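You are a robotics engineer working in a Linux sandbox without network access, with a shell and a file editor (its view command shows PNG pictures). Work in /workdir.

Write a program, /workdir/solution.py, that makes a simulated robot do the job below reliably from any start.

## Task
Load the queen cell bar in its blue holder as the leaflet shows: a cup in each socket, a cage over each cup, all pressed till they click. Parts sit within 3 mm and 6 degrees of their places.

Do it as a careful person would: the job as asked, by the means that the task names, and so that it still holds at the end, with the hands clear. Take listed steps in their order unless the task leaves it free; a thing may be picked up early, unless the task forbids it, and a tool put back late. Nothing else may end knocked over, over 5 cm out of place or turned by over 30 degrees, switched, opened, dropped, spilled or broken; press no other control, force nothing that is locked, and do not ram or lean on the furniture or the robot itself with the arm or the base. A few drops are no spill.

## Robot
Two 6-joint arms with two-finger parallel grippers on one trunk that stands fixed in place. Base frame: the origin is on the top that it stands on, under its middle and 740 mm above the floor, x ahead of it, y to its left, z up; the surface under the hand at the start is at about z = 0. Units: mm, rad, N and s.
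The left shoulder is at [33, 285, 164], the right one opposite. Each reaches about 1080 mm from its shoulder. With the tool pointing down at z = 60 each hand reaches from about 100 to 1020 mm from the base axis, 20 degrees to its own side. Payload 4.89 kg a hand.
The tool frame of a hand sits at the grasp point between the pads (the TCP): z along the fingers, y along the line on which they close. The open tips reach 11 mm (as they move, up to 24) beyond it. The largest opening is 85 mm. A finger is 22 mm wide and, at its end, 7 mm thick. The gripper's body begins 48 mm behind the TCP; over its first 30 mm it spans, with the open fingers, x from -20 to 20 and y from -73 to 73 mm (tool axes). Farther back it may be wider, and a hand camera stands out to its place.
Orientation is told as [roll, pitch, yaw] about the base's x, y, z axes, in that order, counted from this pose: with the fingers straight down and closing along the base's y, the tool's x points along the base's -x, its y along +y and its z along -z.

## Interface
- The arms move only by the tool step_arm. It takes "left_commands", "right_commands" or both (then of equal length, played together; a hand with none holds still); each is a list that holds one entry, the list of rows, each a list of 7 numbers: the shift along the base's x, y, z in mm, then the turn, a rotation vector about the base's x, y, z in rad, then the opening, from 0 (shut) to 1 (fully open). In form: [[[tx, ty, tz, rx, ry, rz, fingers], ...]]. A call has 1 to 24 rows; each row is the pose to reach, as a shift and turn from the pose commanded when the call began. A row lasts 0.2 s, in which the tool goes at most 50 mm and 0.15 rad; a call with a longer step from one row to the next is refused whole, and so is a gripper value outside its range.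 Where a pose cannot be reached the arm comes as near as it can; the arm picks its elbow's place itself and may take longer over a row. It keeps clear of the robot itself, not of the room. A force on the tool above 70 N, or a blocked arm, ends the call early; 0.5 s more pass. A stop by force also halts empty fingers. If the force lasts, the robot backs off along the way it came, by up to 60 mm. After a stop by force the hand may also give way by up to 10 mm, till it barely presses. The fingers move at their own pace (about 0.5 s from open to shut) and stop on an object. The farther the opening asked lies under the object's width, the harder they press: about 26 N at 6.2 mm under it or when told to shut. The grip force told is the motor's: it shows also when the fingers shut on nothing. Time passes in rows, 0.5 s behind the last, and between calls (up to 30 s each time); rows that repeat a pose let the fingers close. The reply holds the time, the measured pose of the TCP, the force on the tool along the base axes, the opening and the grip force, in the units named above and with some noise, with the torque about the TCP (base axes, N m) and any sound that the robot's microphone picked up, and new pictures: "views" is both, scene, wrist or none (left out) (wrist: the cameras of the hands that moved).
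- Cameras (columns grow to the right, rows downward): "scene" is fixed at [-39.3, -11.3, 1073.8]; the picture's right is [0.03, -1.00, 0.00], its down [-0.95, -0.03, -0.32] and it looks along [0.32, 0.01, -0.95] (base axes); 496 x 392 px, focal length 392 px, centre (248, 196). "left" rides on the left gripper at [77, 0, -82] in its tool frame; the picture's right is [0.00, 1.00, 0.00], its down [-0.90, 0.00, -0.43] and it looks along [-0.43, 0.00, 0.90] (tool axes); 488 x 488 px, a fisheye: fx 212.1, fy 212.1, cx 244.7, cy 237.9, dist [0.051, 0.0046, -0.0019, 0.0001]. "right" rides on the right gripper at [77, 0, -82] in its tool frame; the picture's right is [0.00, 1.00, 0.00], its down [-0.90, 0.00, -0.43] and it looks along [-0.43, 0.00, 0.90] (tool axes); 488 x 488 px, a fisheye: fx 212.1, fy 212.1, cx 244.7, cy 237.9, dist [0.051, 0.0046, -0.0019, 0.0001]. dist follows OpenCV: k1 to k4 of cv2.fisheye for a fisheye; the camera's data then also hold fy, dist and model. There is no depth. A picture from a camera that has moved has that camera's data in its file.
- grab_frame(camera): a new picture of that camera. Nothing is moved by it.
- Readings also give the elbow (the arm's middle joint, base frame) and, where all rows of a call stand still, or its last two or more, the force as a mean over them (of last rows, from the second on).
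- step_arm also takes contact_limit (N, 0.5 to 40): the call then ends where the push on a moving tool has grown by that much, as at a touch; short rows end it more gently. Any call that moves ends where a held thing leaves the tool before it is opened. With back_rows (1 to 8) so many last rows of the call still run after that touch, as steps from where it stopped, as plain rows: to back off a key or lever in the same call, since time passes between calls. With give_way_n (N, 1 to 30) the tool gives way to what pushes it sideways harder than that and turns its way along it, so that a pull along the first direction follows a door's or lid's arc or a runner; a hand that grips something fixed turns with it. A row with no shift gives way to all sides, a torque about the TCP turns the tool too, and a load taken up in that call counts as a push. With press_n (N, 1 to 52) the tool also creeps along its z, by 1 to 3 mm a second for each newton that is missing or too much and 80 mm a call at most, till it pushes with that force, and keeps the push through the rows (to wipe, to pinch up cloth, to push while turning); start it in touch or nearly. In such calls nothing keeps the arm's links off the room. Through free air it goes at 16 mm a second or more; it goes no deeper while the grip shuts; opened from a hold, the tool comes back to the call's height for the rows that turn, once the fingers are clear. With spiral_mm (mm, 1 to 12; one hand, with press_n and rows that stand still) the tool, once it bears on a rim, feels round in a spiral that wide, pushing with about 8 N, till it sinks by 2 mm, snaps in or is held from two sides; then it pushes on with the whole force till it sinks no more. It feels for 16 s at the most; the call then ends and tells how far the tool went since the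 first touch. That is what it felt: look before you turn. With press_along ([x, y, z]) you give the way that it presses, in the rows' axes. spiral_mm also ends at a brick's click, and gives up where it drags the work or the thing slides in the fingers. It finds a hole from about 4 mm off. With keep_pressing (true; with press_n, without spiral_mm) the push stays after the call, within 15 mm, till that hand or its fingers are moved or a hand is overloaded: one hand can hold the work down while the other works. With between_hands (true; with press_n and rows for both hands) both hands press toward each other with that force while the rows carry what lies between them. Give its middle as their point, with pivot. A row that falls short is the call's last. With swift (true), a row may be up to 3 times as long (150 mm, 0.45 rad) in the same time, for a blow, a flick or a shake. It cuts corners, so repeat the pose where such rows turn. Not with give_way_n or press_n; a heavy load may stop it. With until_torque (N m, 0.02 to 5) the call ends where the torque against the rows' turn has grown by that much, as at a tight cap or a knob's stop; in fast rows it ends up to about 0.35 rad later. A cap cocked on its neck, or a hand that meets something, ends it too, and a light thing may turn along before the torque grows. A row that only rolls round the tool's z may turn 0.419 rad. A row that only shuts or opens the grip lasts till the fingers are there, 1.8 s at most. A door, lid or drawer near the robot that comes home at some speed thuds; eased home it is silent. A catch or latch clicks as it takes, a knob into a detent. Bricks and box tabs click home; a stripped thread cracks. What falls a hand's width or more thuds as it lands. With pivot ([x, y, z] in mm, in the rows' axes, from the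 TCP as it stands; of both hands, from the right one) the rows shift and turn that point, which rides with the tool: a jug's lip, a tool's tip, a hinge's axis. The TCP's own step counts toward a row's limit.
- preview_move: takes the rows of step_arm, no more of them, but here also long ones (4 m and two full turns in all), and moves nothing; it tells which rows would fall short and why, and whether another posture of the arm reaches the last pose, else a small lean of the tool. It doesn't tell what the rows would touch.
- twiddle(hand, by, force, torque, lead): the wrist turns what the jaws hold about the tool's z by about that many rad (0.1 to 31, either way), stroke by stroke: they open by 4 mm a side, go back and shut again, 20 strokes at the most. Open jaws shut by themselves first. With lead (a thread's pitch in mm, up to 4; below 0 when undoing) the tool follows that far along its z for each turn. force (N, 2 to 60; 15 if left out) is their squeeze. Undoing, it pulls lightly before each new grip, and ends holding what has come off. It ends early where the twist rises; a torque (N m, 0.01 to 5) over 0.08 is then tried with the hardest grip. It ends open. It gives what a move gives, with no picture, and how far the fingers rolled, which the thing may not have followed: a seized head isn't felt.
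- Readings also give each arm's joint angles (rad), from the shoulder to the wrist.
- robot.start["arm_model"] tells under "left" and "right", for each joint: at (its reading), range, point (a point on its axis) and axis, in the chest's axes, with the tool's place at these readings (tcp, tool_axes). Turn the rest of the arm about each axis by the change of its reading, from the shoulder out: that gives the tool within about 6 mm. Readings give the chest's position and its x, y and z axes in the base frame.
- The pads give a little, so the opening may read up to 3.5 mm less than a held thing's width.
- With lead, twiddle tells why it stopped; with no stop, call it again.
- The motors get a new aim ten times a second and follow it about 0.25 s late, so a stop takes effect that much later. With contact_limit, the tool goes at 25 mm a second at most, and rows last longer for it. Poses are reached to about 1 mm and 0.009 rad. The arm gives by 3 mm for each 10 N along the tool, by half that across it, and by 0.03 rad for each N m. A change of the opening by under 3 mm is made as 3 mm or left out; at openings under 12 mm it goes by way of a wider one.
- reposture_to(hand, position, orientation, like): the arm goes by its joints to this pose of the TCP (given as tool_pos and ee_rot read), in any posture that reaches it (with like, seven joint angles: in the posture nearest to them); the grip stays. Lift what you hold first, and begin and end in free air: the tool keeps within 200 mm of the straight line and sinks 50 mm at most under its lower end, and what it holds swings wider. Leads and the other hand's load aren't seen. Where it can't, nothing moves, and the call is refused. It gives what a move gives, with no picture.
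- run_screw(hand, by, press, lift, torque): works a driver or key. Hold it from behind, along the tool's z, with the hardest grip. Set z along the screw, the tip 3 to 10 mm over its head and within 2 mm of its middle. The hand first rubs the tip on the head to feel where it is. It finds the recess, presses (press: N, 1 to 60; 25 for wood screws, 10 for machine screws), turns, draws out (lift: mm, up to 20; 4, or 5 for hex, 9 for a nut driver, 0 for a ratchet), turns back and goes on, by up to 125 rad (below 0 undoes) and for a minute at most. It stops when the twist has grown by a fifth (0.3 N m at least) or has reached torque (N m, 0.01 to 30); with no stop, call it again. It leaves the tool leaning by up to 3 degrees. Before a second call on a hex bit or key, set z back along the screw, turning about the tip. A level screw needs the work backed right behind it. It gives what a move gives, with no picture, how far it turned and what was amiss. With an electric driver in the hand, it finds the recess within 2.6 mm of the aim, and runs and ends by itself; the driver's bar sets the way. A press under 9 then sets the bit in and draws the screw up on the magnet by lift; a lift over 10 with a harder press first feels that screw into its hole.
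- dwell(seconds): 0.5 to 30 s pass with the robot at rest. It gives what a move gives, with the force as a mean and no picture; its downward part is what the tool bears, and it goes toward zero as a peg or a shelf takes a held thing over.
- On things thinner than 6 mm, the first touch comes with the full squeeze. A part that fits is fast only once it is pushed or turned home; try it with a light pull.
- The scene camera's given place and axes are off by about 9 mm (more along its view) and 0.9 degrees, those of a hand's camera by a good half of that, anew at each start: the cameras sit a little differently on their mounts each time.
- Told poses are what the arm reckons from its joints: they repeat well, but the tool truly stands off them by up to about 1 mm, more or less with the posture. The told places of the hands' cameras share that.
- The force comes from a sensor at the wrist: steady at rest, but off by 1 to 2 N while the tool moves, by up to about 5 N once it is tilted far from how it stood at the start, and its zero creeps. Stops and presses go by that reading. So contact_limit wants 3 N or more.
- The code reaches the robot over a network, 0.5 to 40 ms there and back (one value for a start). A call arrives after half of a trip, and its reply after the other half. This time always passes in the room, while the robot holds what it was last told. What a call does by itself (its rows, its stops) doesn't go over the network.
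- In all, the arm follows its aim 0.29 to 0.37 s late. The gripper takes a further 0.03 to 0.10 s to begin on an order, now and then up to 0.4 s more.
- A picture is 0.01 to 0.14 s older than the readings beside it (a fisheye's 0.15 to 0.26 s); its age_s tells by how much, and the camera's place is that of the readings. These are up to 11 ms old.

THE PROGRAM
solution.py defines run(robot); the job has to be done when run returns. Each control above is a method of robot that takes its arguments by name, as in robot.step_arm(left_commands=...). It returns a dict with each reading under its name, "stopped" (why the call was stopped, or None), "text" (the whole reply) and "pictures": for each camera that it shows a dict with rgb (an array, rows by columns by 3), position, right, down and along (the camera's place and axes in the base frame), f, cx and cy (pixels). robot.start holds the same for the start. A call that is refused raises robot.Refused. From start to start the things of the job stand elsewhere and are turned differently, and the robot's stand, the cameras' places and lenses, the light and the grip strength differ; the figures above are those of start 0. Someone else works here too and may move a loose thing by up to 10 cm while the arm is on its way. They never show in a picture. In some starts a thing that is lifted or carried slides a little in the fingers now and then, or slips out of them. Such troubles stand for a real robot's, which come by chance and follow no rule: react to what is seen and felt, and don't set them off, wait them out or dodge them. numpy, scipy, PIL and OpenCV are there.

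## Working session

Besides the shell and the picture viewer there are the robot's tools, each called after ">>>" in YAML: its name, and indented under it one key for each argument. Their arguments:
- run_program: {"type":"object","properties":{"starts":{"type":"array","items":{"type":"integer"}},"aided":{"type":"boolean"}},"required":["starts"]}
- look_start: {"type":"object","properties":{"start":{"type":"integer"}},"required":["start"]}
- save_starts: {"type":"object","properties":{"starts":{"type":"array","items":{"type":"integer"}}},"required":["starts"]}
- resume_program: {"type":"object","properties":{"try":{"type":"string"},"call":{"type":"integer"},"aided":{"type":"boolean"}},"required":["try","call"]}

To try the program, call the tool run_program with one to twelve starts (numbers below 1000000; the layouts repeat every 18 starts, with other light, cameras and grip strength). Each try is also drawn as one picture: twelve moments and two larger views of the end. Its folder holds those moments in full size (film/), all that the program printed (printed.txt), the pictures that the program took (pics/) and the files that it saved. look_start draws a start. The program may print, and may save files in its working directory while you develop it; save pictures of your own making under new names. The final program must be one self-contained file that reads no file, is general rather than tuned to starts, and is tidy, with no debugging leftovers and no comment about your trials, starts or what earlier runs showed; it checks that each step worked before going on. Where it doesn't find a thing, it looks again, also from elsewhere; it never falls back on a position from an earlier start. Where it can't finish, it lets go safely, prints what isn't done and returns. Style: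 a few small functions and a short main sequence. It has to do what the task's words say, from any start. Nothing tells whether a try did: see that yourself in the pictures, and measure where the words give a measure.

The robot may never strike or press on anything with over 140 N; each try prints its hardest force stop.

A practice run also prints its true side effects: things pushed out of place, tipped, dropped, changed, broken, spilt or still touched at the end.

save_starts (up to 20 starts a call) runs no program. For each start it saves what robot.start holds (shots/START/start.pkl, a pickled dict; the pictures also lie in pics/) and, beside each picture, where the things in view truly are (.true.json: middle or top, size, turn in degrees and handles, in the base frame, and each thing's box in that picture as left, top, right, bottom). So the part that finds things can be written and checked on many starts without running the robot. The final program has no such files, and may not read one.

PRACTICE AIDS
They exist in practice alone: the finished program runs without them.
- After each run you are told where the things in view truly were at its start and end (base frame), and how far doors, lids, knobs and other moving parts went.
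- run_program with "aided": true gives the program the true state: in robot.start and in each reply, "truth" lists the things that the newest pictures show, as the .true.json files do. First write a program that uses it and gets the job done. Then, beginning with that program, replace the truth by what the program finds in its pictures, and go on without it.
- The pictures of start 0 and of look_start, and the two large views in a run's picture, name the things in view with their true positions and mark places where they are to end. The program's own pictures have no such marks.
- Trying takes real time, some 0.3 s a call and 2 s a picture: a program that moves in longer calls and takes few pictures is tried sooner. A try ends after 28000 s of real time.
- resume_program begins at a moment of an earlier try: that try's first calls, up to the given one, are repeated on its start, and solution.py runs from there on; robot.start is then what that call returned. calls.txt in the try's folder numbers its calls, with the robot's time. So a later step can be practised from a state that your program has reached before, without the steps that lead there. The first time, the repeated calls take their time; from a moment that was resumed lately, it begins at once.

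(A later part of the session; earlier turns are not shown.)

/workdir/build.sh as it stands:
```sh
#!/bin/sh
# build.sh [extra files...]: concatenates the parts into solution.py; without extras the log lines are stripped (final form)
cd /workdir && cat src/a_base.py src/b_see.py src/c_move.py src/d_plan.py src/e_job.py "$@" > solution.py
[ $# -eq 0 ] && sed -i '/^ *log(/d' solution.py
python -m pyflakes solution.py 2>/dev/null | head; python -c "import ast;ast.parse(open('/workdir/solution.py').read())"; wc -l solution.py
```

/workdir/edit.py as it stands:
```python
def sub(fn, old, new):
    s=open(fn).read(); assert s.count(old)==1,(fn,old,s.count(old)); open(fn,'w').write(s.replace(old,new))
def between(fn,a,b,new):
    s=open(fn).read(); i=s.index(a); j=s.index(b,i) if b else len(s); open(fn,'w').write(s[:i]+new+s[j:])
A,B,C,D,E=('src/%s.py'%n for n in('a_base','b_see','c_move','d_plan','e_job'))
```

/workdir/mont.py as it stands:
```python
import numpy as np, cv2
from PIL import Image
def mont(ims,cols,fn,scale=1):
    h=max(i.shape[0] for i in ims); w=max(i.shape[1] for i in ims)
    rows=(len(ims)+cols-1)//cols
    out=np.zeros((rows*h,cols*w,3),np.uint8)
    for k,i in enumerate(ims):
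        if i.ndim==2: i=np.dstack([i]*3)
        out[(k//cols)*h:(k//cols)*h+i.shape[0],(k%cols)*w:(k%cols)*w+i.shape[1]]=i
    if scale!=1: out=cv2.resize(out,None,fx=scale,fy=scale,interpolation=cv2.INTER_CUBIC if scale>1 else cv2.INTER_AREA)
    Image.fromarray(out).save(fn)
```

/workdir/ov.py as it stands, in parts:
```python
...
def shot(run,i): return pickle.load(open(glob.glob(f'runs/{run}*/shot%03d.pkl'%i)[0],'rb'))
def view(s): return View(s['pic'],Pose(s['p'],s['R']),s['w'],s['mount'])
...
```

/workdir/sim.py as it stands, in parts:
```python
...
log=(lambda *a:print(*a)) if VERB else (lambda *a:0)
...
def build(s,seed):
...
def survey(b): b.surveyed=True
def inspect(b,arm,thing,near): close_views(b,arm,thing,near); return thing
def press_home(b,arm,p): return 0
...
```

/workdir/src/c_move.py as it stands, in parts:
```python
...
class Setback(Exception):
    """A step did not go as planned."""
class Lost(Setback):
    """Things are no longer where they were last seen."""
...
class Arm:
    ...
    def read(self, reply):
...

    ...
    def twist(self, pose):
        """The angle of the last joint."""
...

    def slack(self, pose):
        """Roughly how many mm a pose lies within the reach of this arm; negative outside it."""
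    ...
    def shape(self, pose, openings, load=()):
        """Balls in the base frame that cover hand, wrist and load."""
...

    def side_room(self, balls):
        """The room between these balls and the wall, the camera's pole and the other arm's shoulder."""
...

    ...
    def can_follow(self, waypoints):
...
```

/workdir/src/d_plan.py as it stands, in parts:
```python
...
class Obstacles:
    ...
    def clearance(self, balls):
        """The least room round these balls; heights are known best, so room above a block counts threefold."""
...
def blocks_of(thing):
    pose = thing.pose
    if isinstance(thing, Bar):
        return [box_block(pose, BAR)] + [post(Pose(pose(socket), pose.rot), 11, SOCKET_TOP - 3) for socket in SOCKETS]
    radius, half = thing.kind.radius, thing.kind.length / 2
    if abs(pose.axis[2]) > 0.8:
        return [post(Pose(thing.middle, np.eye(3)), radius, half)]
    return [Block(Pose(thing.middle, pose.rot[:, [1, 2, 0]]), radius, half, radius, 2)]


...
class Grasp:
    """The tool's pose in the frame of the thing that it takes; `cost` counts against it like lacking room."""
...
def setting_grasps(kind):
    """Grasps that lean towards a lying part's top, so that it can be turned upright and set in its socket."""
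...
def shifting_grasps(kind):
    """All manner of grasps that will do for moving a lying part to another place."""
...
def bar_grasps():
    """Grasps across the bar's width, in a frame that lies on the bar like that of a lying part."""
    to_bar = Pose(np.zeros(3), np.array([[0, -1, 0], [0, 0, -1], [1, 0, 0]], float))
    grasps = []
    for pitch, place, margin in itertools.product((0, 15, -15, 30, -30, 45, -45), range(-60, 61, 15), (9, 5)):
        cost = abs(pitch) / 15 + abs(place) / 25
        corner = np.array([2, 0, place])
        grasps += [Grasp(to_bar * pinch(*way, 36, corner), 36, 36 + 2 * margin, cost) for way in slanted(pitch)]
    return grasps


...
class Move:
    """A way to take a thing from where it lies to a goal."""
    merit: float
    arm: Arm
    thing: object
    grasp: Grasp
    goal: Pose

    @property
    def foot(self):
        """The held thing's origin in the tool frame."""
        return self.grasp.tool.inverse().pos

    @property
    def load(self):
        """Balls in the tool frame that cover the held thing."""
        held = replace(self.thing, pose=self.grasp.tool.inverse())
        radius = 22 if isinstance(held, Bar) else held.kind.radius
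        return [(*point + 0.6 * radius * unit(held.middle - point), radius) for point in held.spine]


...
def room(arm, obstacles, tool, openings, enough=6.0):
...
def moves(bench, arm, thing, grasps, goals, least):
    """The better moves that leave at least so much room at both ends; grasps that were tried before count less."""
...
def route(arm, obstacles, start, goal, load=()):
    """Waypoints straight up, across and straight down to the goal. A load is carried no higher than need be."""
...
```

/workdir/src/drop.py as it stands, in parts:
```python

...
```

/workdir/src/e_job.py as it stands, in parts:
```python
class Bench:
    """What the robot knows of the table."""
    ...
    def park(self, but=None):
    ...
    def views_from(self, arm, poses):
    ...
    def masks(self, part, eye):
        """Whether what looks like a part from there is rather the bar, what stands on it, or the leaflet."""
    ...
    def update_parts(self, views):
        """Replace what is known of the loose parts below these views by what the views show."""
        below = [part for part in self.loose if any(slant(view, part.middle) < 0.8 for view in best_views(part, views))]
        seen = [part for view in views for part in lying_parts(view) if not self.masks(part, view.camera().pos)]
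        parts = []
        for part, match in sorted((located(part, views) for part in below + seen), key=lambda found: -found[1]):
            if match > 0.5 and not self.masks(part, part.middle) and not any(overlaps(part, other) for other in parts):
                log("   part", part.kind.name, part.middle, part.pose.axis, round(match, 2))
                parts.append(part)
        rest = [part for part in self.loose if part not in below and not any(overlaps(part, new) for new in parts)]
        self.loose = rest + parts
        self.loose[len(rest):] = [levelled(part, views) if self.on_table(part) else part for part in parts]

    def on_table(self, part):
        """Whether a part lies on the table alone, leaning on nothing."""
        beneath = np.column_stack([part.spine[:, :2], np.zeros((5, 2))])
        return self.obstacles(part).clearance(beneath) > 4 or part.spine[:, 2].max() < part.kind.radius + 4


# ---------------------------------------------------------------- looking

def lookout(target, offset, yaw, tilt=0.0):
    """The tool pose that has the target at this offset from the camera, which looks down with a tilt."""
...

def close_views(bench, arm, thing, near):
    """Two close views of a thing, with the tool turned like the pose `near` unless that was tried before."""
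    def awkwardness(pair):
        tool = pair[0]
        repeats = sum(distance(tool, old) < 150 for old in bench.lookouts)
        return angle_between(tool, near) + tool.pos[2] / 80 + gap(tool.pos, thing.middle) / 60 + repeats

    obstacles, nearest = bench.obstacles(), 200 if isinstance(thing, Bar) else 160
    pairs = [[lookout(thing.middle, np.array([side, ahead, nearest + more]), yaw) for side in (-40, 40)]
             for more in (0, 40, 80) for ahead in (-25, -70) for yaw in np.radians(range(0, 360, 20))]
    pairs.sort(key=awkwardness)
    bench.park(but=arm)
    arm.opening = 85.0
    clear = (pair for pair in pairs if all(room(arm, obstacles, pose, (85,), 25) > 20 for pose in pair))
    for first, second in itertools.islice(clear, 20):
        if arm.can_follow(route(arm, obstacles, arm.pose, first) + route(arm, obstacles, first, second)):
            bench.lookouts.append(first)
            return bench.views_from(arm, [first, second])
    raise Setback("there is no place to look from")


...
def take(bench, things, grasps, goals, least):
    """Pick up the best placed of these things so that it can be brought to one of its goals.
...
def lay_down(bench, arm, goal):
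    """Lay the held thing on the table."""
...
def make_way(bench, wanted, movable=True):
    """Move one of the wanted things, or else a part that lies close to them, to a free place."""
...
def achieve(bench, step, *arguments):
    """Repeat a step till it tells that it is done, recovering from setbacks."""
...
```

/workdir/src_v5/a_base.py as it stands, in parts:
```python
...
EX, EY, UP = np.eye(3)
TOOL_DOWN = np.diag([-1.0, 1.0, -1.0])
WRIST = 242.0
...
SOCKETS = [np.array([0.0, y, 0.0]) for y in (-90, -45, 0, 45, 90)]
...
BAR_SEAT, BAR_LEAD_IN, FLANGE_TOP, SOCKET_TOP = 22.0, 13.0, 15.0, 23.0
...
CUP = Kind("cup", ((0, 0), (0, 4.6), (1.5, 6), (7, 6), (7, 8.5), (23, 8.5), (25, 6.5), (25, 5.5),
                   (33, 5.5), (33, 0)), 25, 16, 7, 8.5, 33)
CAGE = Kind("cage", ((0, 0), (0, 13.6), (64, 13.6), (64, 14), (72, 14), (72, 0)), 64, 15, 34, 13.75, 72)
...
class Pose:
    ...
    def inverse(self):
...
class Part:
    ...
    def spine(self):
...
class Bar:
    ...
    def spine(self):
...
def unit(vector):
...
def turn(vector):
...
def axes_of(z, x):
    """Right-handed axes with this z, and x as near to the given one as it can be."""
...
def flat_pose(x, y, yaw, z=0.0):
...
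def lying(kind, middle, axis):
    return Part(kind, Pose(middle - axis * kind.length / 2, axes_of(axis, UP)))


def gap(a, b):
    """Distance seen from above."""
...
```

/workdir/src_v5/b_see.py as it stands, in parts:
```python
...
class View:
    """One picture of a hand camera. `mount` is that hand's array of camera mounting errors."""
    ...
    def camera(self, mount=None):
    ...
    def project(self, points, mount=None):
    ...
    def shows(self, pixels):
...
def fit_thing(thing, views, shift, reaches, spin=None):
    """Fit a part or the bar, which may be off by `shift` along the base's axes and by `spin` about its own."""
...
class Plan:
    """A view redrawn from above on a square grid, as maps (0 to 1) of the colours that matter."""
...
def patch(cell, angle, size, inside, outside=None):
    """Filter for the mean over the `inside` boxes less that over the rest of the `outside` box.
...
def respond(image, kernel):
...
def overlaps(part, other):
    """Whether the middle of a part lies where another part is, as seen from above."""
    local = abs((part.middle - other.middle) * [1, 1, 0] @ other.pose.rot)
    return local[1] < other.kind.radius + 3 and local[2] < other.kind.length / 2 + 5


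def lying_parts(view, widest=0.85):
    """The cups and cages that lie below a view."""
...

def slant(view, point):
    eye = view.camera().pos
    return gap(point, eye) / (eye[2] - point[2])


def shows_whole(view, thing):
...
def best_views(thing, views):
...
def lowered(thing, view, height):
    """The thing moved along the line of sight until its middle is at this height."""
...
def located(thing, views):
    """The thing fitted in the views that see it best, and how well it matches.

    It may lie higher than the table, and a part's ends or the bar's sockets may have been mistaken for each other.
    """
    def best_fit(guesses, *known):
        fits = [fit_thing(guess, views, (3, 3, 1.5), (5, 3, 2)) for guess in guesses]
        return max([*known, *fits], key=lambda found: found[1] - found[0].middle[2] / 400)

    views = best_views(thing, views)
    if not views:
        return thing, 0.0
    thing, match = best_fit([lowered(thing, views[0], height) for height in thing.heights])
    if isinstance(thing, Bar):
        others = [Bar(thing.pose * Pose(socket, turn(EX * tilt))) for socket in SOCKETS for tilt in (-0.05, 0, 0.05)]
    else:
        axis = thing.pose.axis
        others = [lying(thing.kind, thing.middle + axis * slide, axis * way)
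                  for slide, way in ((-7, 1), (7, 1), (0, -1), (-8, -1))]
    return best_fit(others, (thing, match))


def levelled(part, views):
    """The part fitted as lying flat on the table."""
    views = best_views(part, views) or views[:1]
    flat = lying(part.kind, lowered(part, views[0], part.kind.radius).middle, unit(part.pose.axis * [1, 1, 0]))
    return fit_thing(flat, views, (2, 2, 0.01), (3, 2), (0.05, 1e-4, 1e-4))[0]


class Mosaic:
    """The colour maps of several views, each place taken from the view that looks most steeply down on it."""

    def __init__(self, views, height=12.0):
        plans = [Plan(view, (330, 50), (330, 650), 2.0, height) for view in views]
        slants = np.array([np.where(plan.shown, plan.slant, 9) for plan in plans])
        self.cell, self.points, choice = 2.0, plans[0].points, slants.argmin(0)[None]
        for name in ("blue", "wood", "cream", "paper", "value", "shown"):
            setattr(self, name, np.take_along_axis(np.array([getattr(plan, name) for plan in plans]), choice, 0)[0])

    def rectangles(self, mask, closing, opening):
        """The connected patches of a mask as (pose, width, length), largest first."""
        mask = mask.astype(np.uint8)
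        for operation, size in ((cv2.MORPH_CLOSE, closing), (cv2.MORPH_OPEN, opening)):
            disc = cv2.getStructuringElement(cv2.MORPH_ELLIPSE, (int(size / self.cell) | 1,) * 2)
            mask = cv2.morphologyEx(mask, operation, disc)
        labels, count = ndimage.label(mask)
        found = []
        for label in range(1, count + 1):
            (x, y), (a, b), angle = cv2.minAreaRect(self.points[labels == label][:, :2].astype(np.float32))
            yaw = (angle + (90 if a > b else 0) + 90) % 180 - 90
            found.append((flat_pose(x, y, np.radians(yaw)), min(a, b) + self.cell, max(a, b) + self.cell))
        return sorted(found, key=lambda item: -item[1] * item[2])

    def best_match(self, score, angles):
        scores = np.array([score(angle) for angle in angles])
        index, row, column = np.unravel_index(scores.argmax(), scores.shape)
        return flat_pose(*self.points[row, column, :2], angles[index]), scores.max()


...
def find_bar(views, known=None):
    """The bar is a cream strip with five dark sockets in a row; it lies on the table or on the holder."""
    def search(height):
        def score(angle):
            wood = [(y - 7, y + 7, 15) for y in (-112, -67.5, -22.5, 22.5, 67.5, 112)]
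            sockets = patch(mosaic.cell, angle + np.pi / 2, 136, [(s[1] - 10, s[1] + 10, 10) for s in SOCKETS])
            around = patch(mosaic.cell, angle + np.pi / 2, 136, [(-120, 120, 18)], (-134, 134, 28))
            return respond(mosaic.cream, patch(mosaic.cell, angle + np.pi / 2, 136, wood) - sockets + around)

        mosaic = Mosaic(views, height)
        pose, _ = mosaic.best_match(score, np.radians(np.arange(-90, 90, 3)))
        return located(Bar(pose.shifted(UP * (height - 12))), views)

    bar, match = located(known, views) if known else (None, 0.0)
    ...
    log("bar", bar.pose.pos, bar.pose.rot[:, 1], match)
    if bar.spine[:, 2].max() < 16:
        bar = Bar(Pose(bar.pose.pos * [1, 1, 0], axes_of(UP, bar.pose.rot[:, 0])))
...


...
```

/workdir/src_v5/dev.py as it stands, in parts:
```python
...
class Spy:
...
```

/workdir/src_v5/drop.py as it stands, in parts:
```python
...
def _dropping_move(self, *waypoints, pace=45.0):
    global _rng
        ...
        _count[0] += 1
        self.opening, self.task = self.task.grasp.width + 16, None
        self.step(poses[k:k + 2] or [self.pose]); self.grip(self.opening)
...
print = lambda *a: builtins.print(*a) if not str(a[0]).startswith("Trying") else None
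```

```bash
cd /workdir && cat > t_cv.py <<'E'
import sys
sys.argv=sys.argv[:1]
exec(open('sim.py').read().split("if __name__")[0])
b=build(16,0); b.loose=[]; b.bar=Bar(b.holder*flat_pose(0,0,0,BAR_SEAT)); arm=b.arms[1]
arm.pose=Pose(np.array([475.,140,218]),TOOL_DOWN); b.arms[0].pose=b.arms[0].rest
thing=lying(CAGE,np.array([421.37,-367.69,13.75]),unit(np.array([-0.38,0.37,0]))); b.loose=[thing]
z=unit(np.array([0.38,-0.37,-0.85])); near=Pose(thing.middle,axes_of(z,np.array([-0.61,0.59,-0.53])))
obstacles=b.obstacles()
pairs = [[lookout(thing.middle, np.array([side, ahead, 160 + more]), yaw) for side in (-40, 40)] for more in (0, 40, 80) for ahead in (-25, -70) for yaw in np.radians(range(0, 360, 20))]
for i,p in enumerate(pairs[:36]):
    print(i,[round(room(arm,obstacles,q,(85,),25)) for q in p],[round(arm.slack(q)) for q in p],[arm.side_room(arm.shape(q,(85,))).round() for q in p][0], round(arm.twist(p[0]),1), p[0](-WRIST*UP))
print(arm.slack(near))
E
python3 t_cv.py; cat > t_v.py <<'E'
from ov import *
import json
def last_views(run,n=16):
    N=len(glob.glob(f'runs/{run}/shot*.pkl')); return [shot(run,i) for i in range(N-n,N)]
ims=[]
for run,name,c in (('033_start319','cup',(221,102,17)),('033_start320','cup',(226,-40,17)),('033_start314','bar',(230,63,18))):
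    S=last_views(run,24); V=[view(s) for s in S]; c=np.array(c,float)
    V=[v for v in V if v.shows(v.project(c[None]))[0]]; V.sort(key=lambda v:slant(v,c))
    for v in V[:8:2]:
        u,w=v.project(c).astype(int); h=30 if name=='cup' else 110
        im=np.pad(v.rgb,((h,h),(h,h),(0,0)))[w:w+2*h,u:u+2*h]; im=cv2.resize(im.clip(0,255).astype(np.uint8),(330,330),interpolation=cv2.INTER_CUBIC)
        cv2.putText(im,'%.2f'%slant(v,c),(5,20),0,0.6,(255,0,0),2); ims.append(im)
mont(ims,4,'v/a.png')
E
python3 t_v.py
```

```text
0 [-99, -99] [-113, -180] [-31. 524. 226.] -0.8 [ 584.5 -327.7  285.1]
1 [-99, -99] [-56, -133] [ -2. 478. 210.] -1.1 [ 561.  -274.3  285.1]
2 [-96, -99] [2, -78] [ 40. 424. 193.] -1.5 [ 520.6 -232.2  285.1]
3 [-129, -99] [52, -20] [ 88. 368. 164.] -1.9 [ 468.3 -206.4  285.1]
4 [-50, -122] [64, 34] [135. 317. 126.] -2.3 [ 410.3 -200.1  285.1]
5 [24, -117] [22, 32] [177. 275.  87.] -2.7 [ 353.7 -214.   285.1]
6 [-99, -99] [-17, -7] [213. 251.  36.] -3.1 [ 305.2 -246.4  285.1]
7 [-99, 24] [-24, 8] [237. 251. -14.] 2.8 [ 270.7 -293.5  285.1]
8 [-99, -99] [-63, -5] [248. 275. -53.] 2.4 [ 254.4 -349.5  285.1]
9 [-99, -99] [-71, -51] [242. 318. -54.] 2.0 [ 258.2 -407.7  285.1]
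10 [-99, -99] [-109, -73] [219. 373. -14.] 1.6 [ 281.8 -461.1  285.1]
11 [-99, -99] [-160, -87] [182. 431.  42.] 1.3 [ 322.1 -503.2  285.1]
12 [-99, -99] [-200, -141] [134. 486. 100.] 0.9 [ 374.4 -529.   285.1]
13 [-99, -99] [-225, -186] [ 81. 531. 153.] 0.6 [ 432.4 -535.3  285.1]
14 [-99, -99] [-235, -217] [ 32. 562. 196.] 0.3 [ 489.1 -521.4  285.1]
15 [-99, -99] [-227, -233] [ -9. 578. 227.] 0.1 [ 537.6 -489.   285.1]
16 [-99, -99] [-203, -232] [-35. 576. 246.] -0.2 [ 572.  -441.9  285.1]
17 [-99, -99] [-164, -214] [-43. 558. 239.] -0.5 [ 588.3 -385.9  285.1]
18 [-99, -99] [-140, -205] [-71. 564. 271.] -0.7 [ 629.5 -327.7  285.2]
19 [-99, -99] [-70, -146] [-37. 511. 252.] -1.0 [ 603.3 -258.9  285.2]
20 [-85, -99] [4, -76] [ 15. 446. 227.] -1.4 [ 555.1 -203.3  285.2]
21 [-122, -99] [72, -2] [ 75. 377. 196.] -1.8 [ 490.8 -167.4  285.2]
22 [-42, -133] [69, 66] [135. 309. 142.] -2.3 [ 418.1 -155.8  285.2]
23 [24, -74] [25, 35] [190. 251.  94.] -2.7 [ 345.8 -169.7  285.2]
24 [-99, -99] [-17, -6] [235. 213.  42.] -3.1 [ 282.7 -207.4  285.2]
25 [-99, 24] [-35, 10] [268. 207. -24.] 2.7 [ 236.2 -264.6  285.2]
26 [-99, -99] [-95, -29] [285. 236. -75.] 2.3 [ 212.1 -334.1  285.2]
27 [-99, -99] [-116, -91] [280. 292. -94.] 1.9 [ 213.2 -407.7  285.2]
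28 [-99, -99] [-114, -117] [255. 362. -35.] 1.6 [ 239.5 -476.5  285.2]
29 [-99, -99] [-179, -108] [210. 436.  38.] 1.2 [ 287.6 -532.1  285.2]
30 [-99, -99] [-230, -174] [151. 504. 109.] 0.9 [ 351.9 -567.9  285.2]
31 [-99, -99] [-264, -226] [ 85. 559. 173.] 0.6 [ 424.6 -579.6  285.2]
32 [-99, -99] [-278, -262] [ 21. 599. 224.] 0.3 [ 496.9 -565.7  285.2]
33 [-99, -99] [-272, -278] [-32. 620. 262.] 0.1 [ 560.1 -527.9  285.2]
34 [-99, -99] [-245, -273] [-68. 621. 285.] -0.2 [ 606.5 -470.8  285.2]
35 [-99, -99] [-200, -248] [-82. 602. 283.] -0.4 [ 630.6 -401.3  285.2]
34.547171104875474
```

View /workdir/v/a.png

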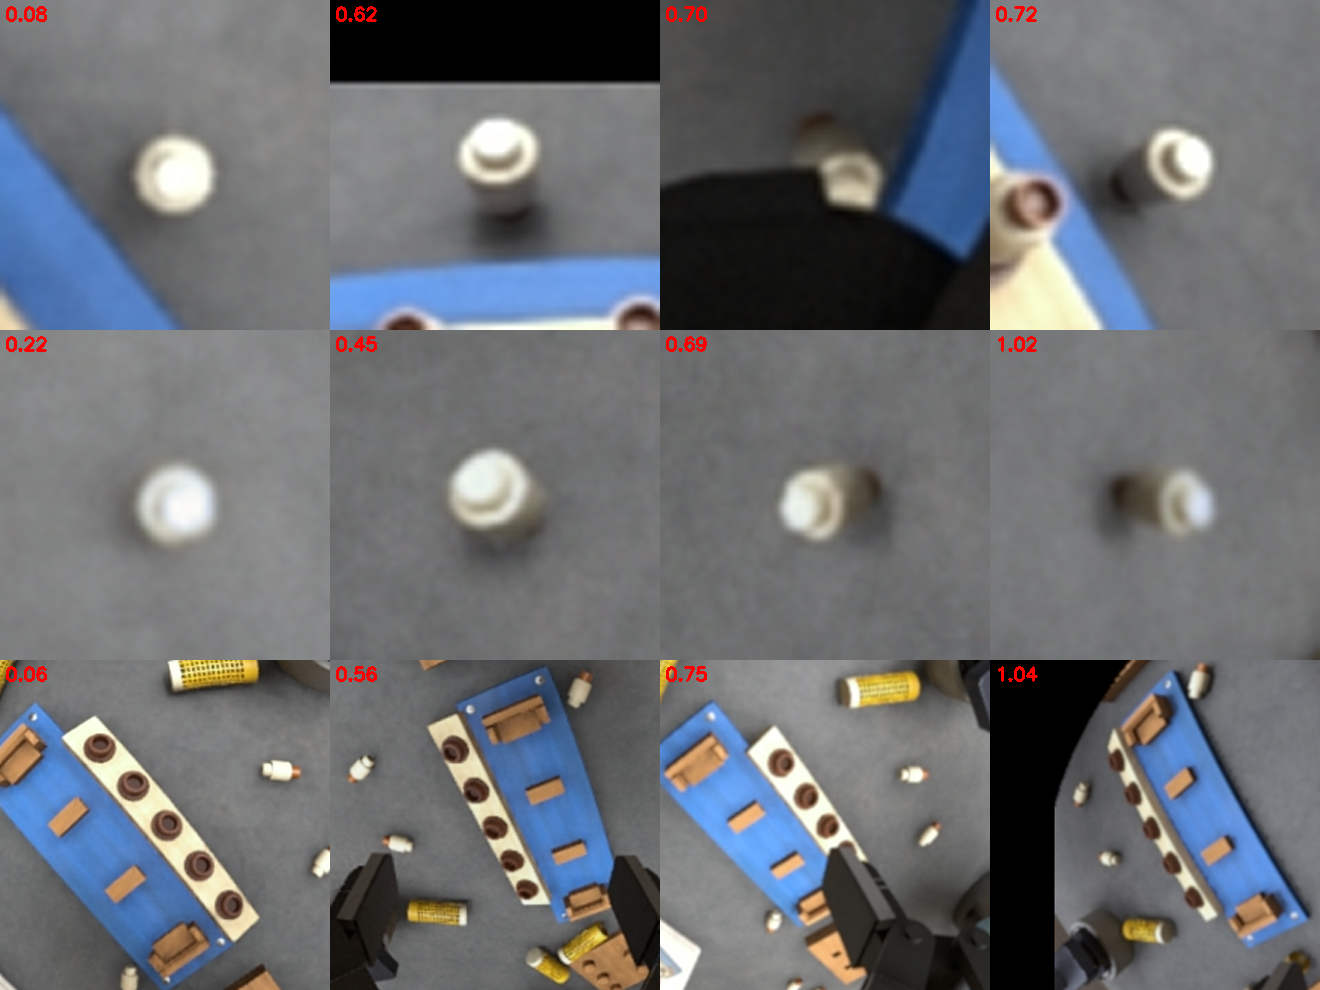

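```bash
cd /workdir && grep -h "FALSE" runs/033_*/log.txt runs/026_*/log.txt runs/025_*/log.txt | wc -l; grep -H "FALSE" runs/033_*/log.txt runs/026_*/log.txt runs/025_*/log.txt | cut -c6-100 | head -40; cat > t_v.py <<'E'
from ov import *
ims=[]
for run,n,c in (('033_start314',18,(253,557,15)),('033_start322',128,(315,586,22))):
    V=[view(shot(run,i)) for i in range(n,n+8)]; c=np.array(c,float)
    V=[v for v in V if v.shows(v.project(c[None]))[0]]; V.sort(key=lambda v:slant(v,c))
    for v in V[:2]:
        u,w=v.project(c).astype(int); h=70
        im=np.pad(v.rgb,((h,h),(h,h),(0,0)))[w:w+2*h,u:u+2*h]; im=cv2.resize(im.clip(0,255).astype(np.uint8),(330,330),interpolation=cv2.INTER_CUBIC)
        cv2.circle(im,(165,165),25,(255,0,255),1); ims.append(im)
mont(ims,4,'v/a.png')
E
python3 t_v.py
```

```text
21
033_start314/log.txt:FALSE cup [253.26 556.88  14.98] shots 18
033_start315/log.txt:FALSE cage [262.07   2.2   26.37] shots 0
033_start315/log.txt:FALSE cage [ 420.39 -181.52   13.75] shots 18
033_start315/log.txt:FALSE cage [ 421.06 -180.19   20.04] shots 40
033_start315/log.txt:FALSE cup [291.05 239.89  21.11] shots 56
033_start315/log.txt:FALSE cage [ 413.2  -178.38   13.75] shots 56
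033_start322/log.txt:FALSE cup [314.74 585.78  22.46] shots 78
033_start322/log.txt:FALSE cup [314.74 585.78  22.46] shots 90
033_start322/log.txt:FALSE cup [314.74 585.78  22.46] shots 104
033_start322/log.txt:FALSE cup [314.74 585.78  22.46] shots 116
033_start322/log.txt:FALSE cup [314.74 585.78  22.46] shots 128
033_start323/log.txt:FALSE cage [294.24  15.46  27.22] shots 0
026_start242/log.txt:FALSE cage [114.   -19.14  13.75] shots 0
026_start247/log.txt:FALSE cup [318.55 597.05   8.5 ] shots 0
026_start249/log.txt:FALSE cage [ 163.22 -186.79   13.75] shots 0
025_start229/log.txt:FALSE cup [150.74 121.41   8.5 ] shots 0
025_start229/log.txt:FALSE cup [312.69 590.66  16.04] shots 0
025_start229/log.txt:FALSE cup [312.69 590.66  16.04] shots 22
025_start229/log.txt:FALSE cup [150.41 121.99   8.5 ] shots 22
025_start229/log.txt:FALSE cage [332.13   5.01  20.32] shots 38
025_start230/log.txt:FALSE cup [136.77 166.11  12.62] shots 0
```

View /workdir/v/a.png

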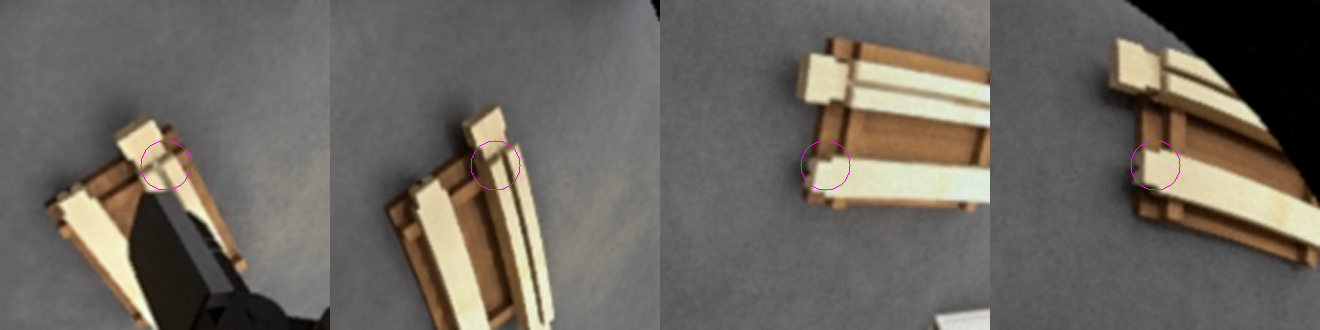

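```bash
cd /workdir && cp -r src src_v6a && sed -i 's/self.task.grasp.width + 16, None/min(85, self.task.grasp.width + 16), None/' src/drop.py && sed -i 's/\blying(/part_at(/g' src/*.py sim.py t_map.py t_ring.py && python3 - <<'E'
exec(open('edit.py').read())
sub(A,'''    @property
    def heights(self):
        """Heights at which its middle may be found."""
        return self.kind.radius + np.array([0, 6, 12])
''','''    @property
    def standing(self):
        return abs(self.pose.axis[2]) > 0.9

    @property
    def heights(self):
        """Heights at which its middle may be found, the first of them on the table."""
        return (self.kind.length / 2 if self.standing else self.kind.radius) + np.array([0, 6, 12])
''')
sub(A,"axes_of(axis, UP)))","axes_of(axis, UP + 1e-6 * EX)))")
sub(B,"    return local[1] < other.kind.radius + 3 and","    return np.hypot(*local[:2]) < other.kind.radius + 3 and")
sub(B,'''def slant(view, point):''','''def standing_parts(view, widest=0.65):
    """The cups and cages that stand on one of their ends below a view."""
    eye, parts = view.camera().pos, []
    for kind in (CAGE, CUP):
        half, side = (eye[2] - kind.length) * widest + 30, 0.8 * kind.radius
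        plan = Plan(view, eye, (half, half), 1.5, kind.length - 5)
        disc = patch(plan.cell, 0, 25, [(-side, side, side)], (-side - 9, side + 9, side + 9))
        score = respond(np.max([plan.cream, plan.yellow, plan.brown], 0), disc) * (plan.slant < widest)
        for top in plan.points[(score > 0.55) & (score == ndimage.maximum_filter(score, 15))]:
            guesses = [part_at(kind, np.array([*top[:2], kind.length / 2]), UP * way) for way in (1, -1)]
            fits = [fit_thing(guess, [view], (3, 3, 1), (4, 2), (1e-3,) * 3) for guess in guesses]
            log("   standing?", kind.name, top, [round(match, 2) for _, match in fits])
            parts += [part for part, match in fits if match > 0.7 and shows_whole(view, part)][:1]
    return parts


def slant(view, point):''')
between(B,"def levelled(part, views):","class Mosaic",'''def levelled(part, views):
    """The part fitted as lying flat, or standing straight, on the table."""
    views = best_views(part, views) or views[:1]
    axis = unit(part.pose.axis * (UP if part.standing else [1, 1, 0]))
    flat = part_at(part.kind, lowered(part, views[0], part.heights[0]).middle, axis)
    return fit_thing(flat, views, (2, 2, 0.01), (3, 2), (0.05, 1e-4, 1e-4))[0]


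''')
sub(B,"for socket in SOCKETS for tilt in (-0.05, 0, 0.05)]\n","for socket in SOCKETS for tilt in (-0.05, 0, 0.05)]\n        others += [Bar(thing.pose * Pose(UP * rise, turn(EY * roll))) for roll in (-0.35, 0.35) for rise in (0, 5)]\n")
sub(B,"    if bar.spine[:, 2].max() < 16:","    if bar.spine[:, 2].max() < 16 and bar.pose.axis[2] > 0.98:")
sub(D,"    if abs(pose.axis[2]) > 0.8:","    if thing.standing:")
E
cat > t_st.py <<'E'
from ov import *
import ov
LOG=[]
ov.log=lambda *a:LOG.append(a)
for run,c in (('033_start319',(221,102,17)),('033_start320',(226,-40,17))):
    N=len(glob.glob(f'runs/{run}/shot*.pkl')); c=np.array(c,float)
    for i in range(N-60,N):
        v=view(shot(run,i)); LOG.clear()
        if slant(v,c)>0.7 or not v.shows(v.project(c[None]))[0]: continue
        P=standing_parts(v)
        print(run,i,'%.2f'%slant(v,c),[(a[1],a[3]) for a in LOG if gap(a[2],c)<10],[(p.middle-c,p.pose.axis[2].round()) for p in P if gap(p.middle,c)<10],'others',sorted([max(a[3]) for a in LOG if gap(a[2],c)>=10])[-4:])
E
python3 t_st.py 2>&1 | sed 's/np.float64//g' | cut -c1-200
```

```text
033_start319 96 0.54 [('cup', [(0.7), (0.78)])] [(array([-1.07,  0.7 , -0.38]), (-1.0))] others [(0.58), (0.62), (0.68), (0.69)]
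033_start319 102 0.45 [('cup', [(0.61), (0.83)])] [(array([-0.15,  0.67, -0.53]), (-1.0))] others [(0.4), (0.42), (0.44), (0.45)]
033_start319 108 0.47 [('cup', [(0.71), (0.77)])] [(array([-1.95, -0.15, -0.42]), (1.0))] others [(0.6), (0.6), (0.67), (0.71)]
033_start319 114 0.33 [('cup', [(0.57), (0.74)])] [(array([-0.05,  0.43, -0.51]), (-1.0))] others [(0.3), (0.39), (0.55), (0.56)]
033_start319 126 0.29 [('cup', [(0.66), (0.7)])] [] others [(0.53), (0.54), (0.6), (0.65)]
033_start319 132 0.69 [] [] others [(0.47), (0.62), (0.64), (0.68)]
033_start319 138 0.15 [('cup', [(0.82), (0.83)])] [(array([ 0.98, -1.04, -0.39]), (1.0))] others [(0.31), (0.49), (0.5), (0.58)]
033_start319 139 0.62 [('cup', [(0.71), (0.72)])] [(array([ 1.57,  0.52, -0.52]), (1.0))] others [(0.54), (0.63), (0.65), (0.66)]
033_start319 150 0.08 [('cup', [(0.7), (0.74)])] [(array([-0.21,  0.78, -0.41]), (-1.0))] others [(0.52), (0.56), (0.67), (0.67)]
033_start320 88 0.28 [('cup', [(0.74), (0.77)])] [(array([-2.87, -0.07, -0.53]), (1.0))] others [(0.37), (0.42), (0.5), (0.52)]
033_start320 100 0.05 [('cup', [(0.48), (0.6)])] [] others [(0.24), (0.31), (0.36), (0.4)]
033_start320 112 0.51 [('cup', [(0.55), (0.67)])] [] others [(0.41), (0.54), (0.55), (0.61)]
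033_start320 118 0.45 [('cup', [(0.58), (0.76)])] [(array([ 0.6 , -0.4 , -0.35]), (-1.0))] others [(0.56), (0.57), (0.59), (0.79)]
033_start320 124 0.22 [('cup', [(0.68), (0.79)])] [(array([ 0.02,  1.43, -0.53]), (-1.0))] others [(0.4), (0.47), (0.66), (0.74)]
033_start320 125 0.62 [('cup', [(0.56), (0.77)])] [(array([-0.34,  0.24, -0.43]), (-1.0))] others [(0.58), (0.63), (0.66), (0.69)]
033_start320 130 0.69 [] [] others [(0.4), (0.42), (0.42), (0.53)]
033_start320 136 0.40 [('cup', [(0.52), (0.64)])] [] others [(0.36), (0.37), (0.39), (0.42)]
033_start320 142 0.45 [('cup', [(0.54), (0.67)])] [] others [(0.44), (0.48), (0.51), (0.62)]
```

```bash
cd /workdir && python3 - <<'E'
exec(open('edit.py').read())
sub(B,'''        for top in plan.points[(score > 0.55) & (score == ndimage.maximum_filter(score, 15))]:
''','''        peaks = (score > 0.55) & (score == ndimage.maximum_filter(score, 15))
        for top, contrast in zip(plan.points[peaks], score[peaks]):
''')
sub(B,"[round(match, 2) for _, match in fits])","[round(match, 2) for _, match in fits], contrast)")
E
cat > t_st.py <<'E'
from ov import *
import ov
from multiprocessing import Pool
LOG=[]
ov.log=lambda *a:LOG.append(a)
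def one(job):
    run,i=job; s=shot(run,i); v=view(s); LOG.clear(); standing_parts(v); out=[]
    for a in LOG:
        T=[t for t in s['truth'] or []]
        near=min(T,key=lambda t:gap(a[2],t['centre'])-(100 if t['name']=='cell bar' else 60 if 'rack' in t['name'] else 0)*0,default=None)
        bar=[t for t in T if t['name']=='cell bar']; leaf=[t for t in T if 'leaflet' in t['name']]
        eye=v.camera().pos; ray=lambda z:eye+(a[2]-eye)*(z-eye[2])/(a[2][2]-eye[2])
        what='?'
        for t in T:
            c=np.array(t['centre'],float); d=gap(ray(c[2]),c)
            if t['name']=='queen cell cup' and d<16: what='STAND' if t['tilt'] in(0,180) and c[2]<20 else 'seated' if c[2]>45 else 'lying cup'
            if t['name']=='roller cage' and d<40 and what=='?': what='seated' if c[2]>60 else 'lying cage'
        if what=='?':
            for t in bar:
                l=flat_pose(*t['centre'][:2],np.radians(t['yaw']+90)).inverse()(ray(t['centre'][2]))
                if abs(l[0])<45 and abs(l[1])<135: what='bar'
            for t in leaf:
                l=flat_pose(*t['centre'][:2],np.radians(t['yaw']+90)).inverse()(ray(10))
                if l[0]>-105 and abs(l[1])<330: what='leaflet'
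            if a[2][1]>520: what='neighbour'
        out.append((what,a[1],round(float(a[4]),2),float(max(a[3])),run,i,a[2].round()))
    return out
if __name__=='__main__':
    jobs=[]
    for run in ('033_start319','033_start320'):
        N=len(glob.glob(f'runs/{run}/shot*.pkl')); jobs+=[(run,i) for i in range(N-60,N)]
    for d in sorted(glob.glob('runs/02[56]_*')+glob.glob('runs/033_*')): jobs+=[(d[5:],i) for i in list(range(8))+[20,21,30,31]]
    with Pool(2) as P: R=[r for o in P.map(one,jobs,4) for r in o]
    pickle.dump(R,open('stand.pkl','wb'))
    for key in sorted({r[:2] for r in R}):
        X=[r for r in R if r[:2]==key]; X.sort(key=lambda r:-r[2]*r[3])
        print(key,len(X),[r[2:4] for r in (X if key[0]=='STAND' else X[:7])], X[0][4:] if key[0]=='?' else '')
E
time python3 t_st.py 2>&1 | cut -c1-260
```

```text
('?', 'cage') 1027 [(0.76, 0.78), (0.76, 0.75), (0.77, 0.73), (0.75, 0.74), (0.73, 0.74), (0.73, 0.72), (0.73, 0.71)] ('026_start237', 3, array([355., -77.,  67.]))
('?', 'cup') 1166 [(0.8, 0.76), (0.83, 0.73), (0.81, 0.67), (0.82, 0.66), (0.84, 0.64), (0.84, 0.64), (0.82, 0.65)] ('033_start320', 7, array([400.,  25.,  28.]))
('STAND', 'cup') 16 [(0.97, 0.83), (0.95, 0.79), (0.97, 0.74), (0.97, 0.74), (0.93, 0.77), (0.91, 0.76), (0.82, 0.83), (0.87, 0.78), (0.87, 0.77), (0.96, 0.67), (0.87, 0.7), (0.84, 0.72), (0.97, 0.6), (0.88, 0.64), (0.72, 0.77), (0.78, 0.67)] 
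('bar', 'cage') 341 [(0.62, 0.73), (0.61, 0.73), (0.63, 0.69), (0.67, 0.64), (0.65, 0.65), (0.64, 0.66), (0.64, 0.66)] 
('bar', 'cup') 342 [(0.65, 0.69), (0.65, 0.62), (0.64, 0.62), (0.61, 0.65), (0.65, 0.59), (0.58, 0.66), (0.57, 0.67)] 
('leaflet', 'cage') 284 [(0.61, 0.65), (0.6, 0.54), (0.62, 0.52), (0.62, 0.51), (0.62, 0.5), (0.67, 0.46), (0.63, 0.47)] 
('leaflet', 'cup') 302 [(0.65, 0.64), (0.65, 0.64), (0.65, 0.63), (0.89, 0.46), (0.67, 0.6), (0.63, 0.63), (0.65, 0.6)] 
('lying cage', 'cage') 740 [(0.72, 0.79), (0.74, 0.72), (0.64, 0.79), (0.74, 0.66), (0.67, 0.71), (0.63, 0.75), (0.58, 0.8)] 
('lying cage', 'cup') 290 [(0.62, 0.87), (0.57, 0.9), (0.62, 0.79), (0.68, 0.71), (0.68, 0.7), (0.59, 0.8), (0.55, 0.85)] 
('lying cup', 'cage') 238 [(0.56, 0.77), (0.66, 0.53), (0.56, 0.62), (0.63, 0.49), (0.58, 0.53), (0.65, 0.44), (0.6, 0.47)] 
('lying cup', 'cup') 459 [(0.8, 0.79), (0.8, 0.79), (0.7, 0.9), (0.78, 0.8), (0.81, 0.77), (0.79, 0.78), (0.81, 0.76)] 
('neighbour', 'cage') 3 [(0.65, 0.36), (0.64, 0.27), (0.58, 0.28)] 
('neighbour', 'cup') 20 [(0.66, 0.59), (0.58, 0.66), (0.56, 0.64), (0.56, 0.61), (0.56, 0.59), (0.55, 0.59), (0.59, 0.52)] 
real	0m47.322s
user	1m32.269s
sys	0m0.531s
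```

```bash
cd /workdir && python3 - <<'E'
exec(open('edit.py').read())
between(B,"        peaks = (score > 0.55)","def slant(view, point):",'''        for top in plan.points[(score > 0.86) & (score == ndimage.maximum_filter(score, 15))]:
            guesses = [part_at(kind, np.array([*top[:2], kind.length / 2]), UP * way) for way in (1, -1)]
            fits = [fit_thing(guess, [view], (3, 3, 1), (4, 2), (1e-3, 1e-3, 1e-3)) for guess in guesses]
            parts += [part for part, match in fits if match > 0.55][:1]
    return parts


''')
sub(E,'''        seen = [part for view in views for part in lying_parts(view) if not self.masks(part, view.camera().pos)]
''','''        seen = [part for view in views for part in lying_parts(view) + standing_parts(view)
                if not self.masks(part, view.camera().pos)]
''')
sub(E,'''        self.loose[len(rest):] = [levelled(part, views) if self.on_table(part) else part for part in parts]
''','''        self.loose[len(rest):] = [levelled(part, views) if self.on_table(part) else part for part in parts]
        self.loose[:] = [self.facing_room(part) if part.standing else part for part in self.loose]

    def facing_room(self, part):
        """A part that stands on either end, with its frame turned up and to the side where a hand has most room."""
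        obstacles, grasp = self.obstacles(part), setting_grasps(part.kind)[0]
        foot = part.middle - UP * part.kind.length / 2
        poses = [flat_pose(*foot[:2], yaw, foot[2]) for yaw in np.radians(range(0, 360, 20))]
        return Part(part.kind, max(poses, key=lambda pose: max(
            room(arm, obstacles, pose * grasp.tool, (grasp.opening,), 9) for arm in self.arms)))
''')
sub(E,'''    obstacles, nearest = bench.obstacles(), 200 if isinstance(thing, Bar) else 160
''','''    obstacles, nearest = bench.obstacles(), 200 if isinstance(thing, Bar) else 160
''')
between(E,'''    bench.park(but=arm)
    arm.opening = 85.0
    clear =''','''def inspect(''','''    for arm in sorted(bench.arms, key=lambda arm: arm is not preferred):
        bench.park(but=arm)
        arm.opening = 85.0
        clear = (pair for pair in pairs if all(room(arm, obstacles, pose, (85,), 25) > 20 for pose in pair))
        for first, second in itertools.islice(clear, 20):
            if arm.can_follow(route(arm, obstacles, arm.pose, first) + route(arm, obstacles, first, second)):
                bench.lookouts.append(first)
                return bench.views_from(arm, [first, second])
    raise Lost("there is no place to look from")


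''')
sub(E,"def close_views(bench, arm, thing, near):","def close_views(bench, preferred, thing, near):")
between(D,"    for pitch, place, margin in itertools.product((0, 15, -15","        grasps += [Grasp(to_bar",'''    pitches, places = (0, 15, -15, 30, -30, 45, -45), range(-60, 61, 15)
    for pitch, place, margin, height in itertools.product(pitches, places, (9, 5), (2, 5.5)):
        cost = abs(pitch) / 15 + abs(place) / 25 + (height - 2) / 2
        corner = np.array([height, 0, place])
''')
E
cat > t_tb.py <<'E'
import sys
sys.argv=sys.argv[:1]
from ov import shot,view,draw,mont
exec(open('sim.py').read().split("if __name__")[0])
import ov
b=build(8,0); b.holder=flat_pose(290.2,40.3,0); print(b.fixed[3].pose.pos)
b.loose=[]
N=len(glob.glob('runs/033_start314/shot*.pkl')) if (glob:=__import__('glob')) else 0
ims=[]; known=None
for n in (18,26,34,46,58):
    n={18:18,26:26,34:38,46:50,58:62}[n]
    V=[View(s['pic'],Pose(s['p'],s['R']),s['w'],s['mount']) for s in (shot('033_start314',i) for i in range(n,n+(8 if n==18 else 12)))]
    log=lambda *a:print(*a)
    bar=find_bar(V,None); print(n,bar.middle,bar.pose.axis)
    b.bar=bar
    seats = [b.holder * flat_pose(0, 0, yaw, BAR_SEAT) for yaw in (0, np.pi)]
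    M=[m for a in b.arms for m in moves(b,a,bar,bar_grasps(),seats,-3)]; M.sort(key=lambda m:-m.merit)
    print([(round(m.merit,1),m.grasp.opening,m.grasp.tool.pos.round()) for m in M[:2]], [round(room(m.arm,b.obstacles(bar),bar.pose*m.grasp.tool,(m.grasp.opening,36)),1) for m in M[:2]])
E
python3 t_tb.py
```

```text
[290.  40.   0.]
bar [231.   63.3   3.9] [-0.  1.  0.] 0.8842105263157894
18 [226.8  63.2  15.2] [-0.4 -0.   0.9]
[(np.float64(3.7), 46, array([ 0.,  0., 29.])), (np.float64(3.6), 54, array([ 0.,  0., 29.]))] [np.float64(-0.5), np.float64(-0.7)]
bar [233.8  63.1   9.1] [-0.  1. -0.] 0.9078014184397163
26 [229.5  63.1  20.3] [-0.4  0.   0.9]
[(np.float64(10.4), 46, array([ 0.,  0., 25.])), (10.2, 54, array([ 0.,  0., 29.]))] [np.float64(4.4), 6.0]
bar [233.3  63.1   7.8] [-0.  1. -0.] 0.9323583180987203
38 [229.1  63.1  19. ] [-0.4 -0.   0.9]
[(10.2, 54, array([ 0.,  0., 29.])), (10.2, 46, array([ 0.,  0., 29.]))] [6.0, 6.0]
bar [233.5  63.1   7.9] [-0.  1. -0.] 0.8981001727115717
50 [229.2  63.1  19.1] [-0.4 -0.   0.9]
[(10.2, 54, array([ 0.,  0., 29.])), (10.2, 46, array([ 0.,  0., 29.]))] [6.0, 6.0]
bar [233.4  63.    7.2] [-0.  1. -0.] 0.9249146757679181
62 [229.1  63.   18.4] [-0.4  0.   0.9]
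[(10.2, 54, array([ 0.,  0., 29.])), (10.2, 46, array([ 0.,  0., 29.]))] [6.0, 6.0]
```

```bash
cd /workdir && cat > src/probe.py <<'E'

def run(robot):
    robot = Spy(robot); bench = Bench(robot)
    rng = np.random.default_rng(int(abs(robot.start["pictures"]["scene"]["position"][0]) * 1000))
    achieve(bench, lambda b: True)
    result = []
    for kind, way in ((CUP, 1), (CUP, -1), (CAGE, 1), (CAGE, -1)):
        grasps = [g for g in shifting_grasps(kind) if g.width < kind.length and g.tool.axis[2] * way < -0.6 and abs(g.tool.axis[1]) < 0.1]
        spot = []
        def put(bench):
            obst = bench.obstacles()
            spots = [np.array([rng.uniform(150, 460), rng.uniform(-300, 350), 0]) for _ in range(300)]
            spots = [s for s in spots if obst.clearance(np.array([[*s, 0]])) > 28][:4]
            goals = [part_at(kind, s + UP * (kind.length / 2 + 1), UP * way).pose * flat_pose(0, 0, yaw) for s in spots for yaw in np.radians(range(0, 360, 30))]
            move = take(bench, [p for p in bench.loose if p.kind is kind and not p.standing], lambda p: grasps, lambda p: goals, 1)
            if not move: raise Setback("cannot put")
            lay_down(bench, move.arm, move.goal); spot[:] = [bench.loose.pop().middle]
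            result.append("%s %d at %s" % (kind.name, way, spot[0].round())); log("PUT", result[-1])
            return True
        def fetch(bench):
            near = [p for p in bench.loose if gap(p.middle, spot[0]) < 45 and p.kind is kind]
            if not near: raise Lost("none in sight")
            near = [min(near, key=lambda p: gap(p.middle, spot[0]))]
            result.append("seen %s in survey %d" % ("standing" if near[0].standing else "LYING", bench.surveys))
            make_way(bench, near); return True
        try:
            if achieve(bench, put):
                bench.surveyed = False
                result.append("fetched" if achieve(bench, fetch) else "FAILED")
        except Exception:
            log(traceback.format_exc()); result.append("CRASH")
    builtins.print(*result, sep="; ")
print = lambda *a: None
E
./build.sh src/dev.py src/probe.py
```

```text
1470 solution.py
```

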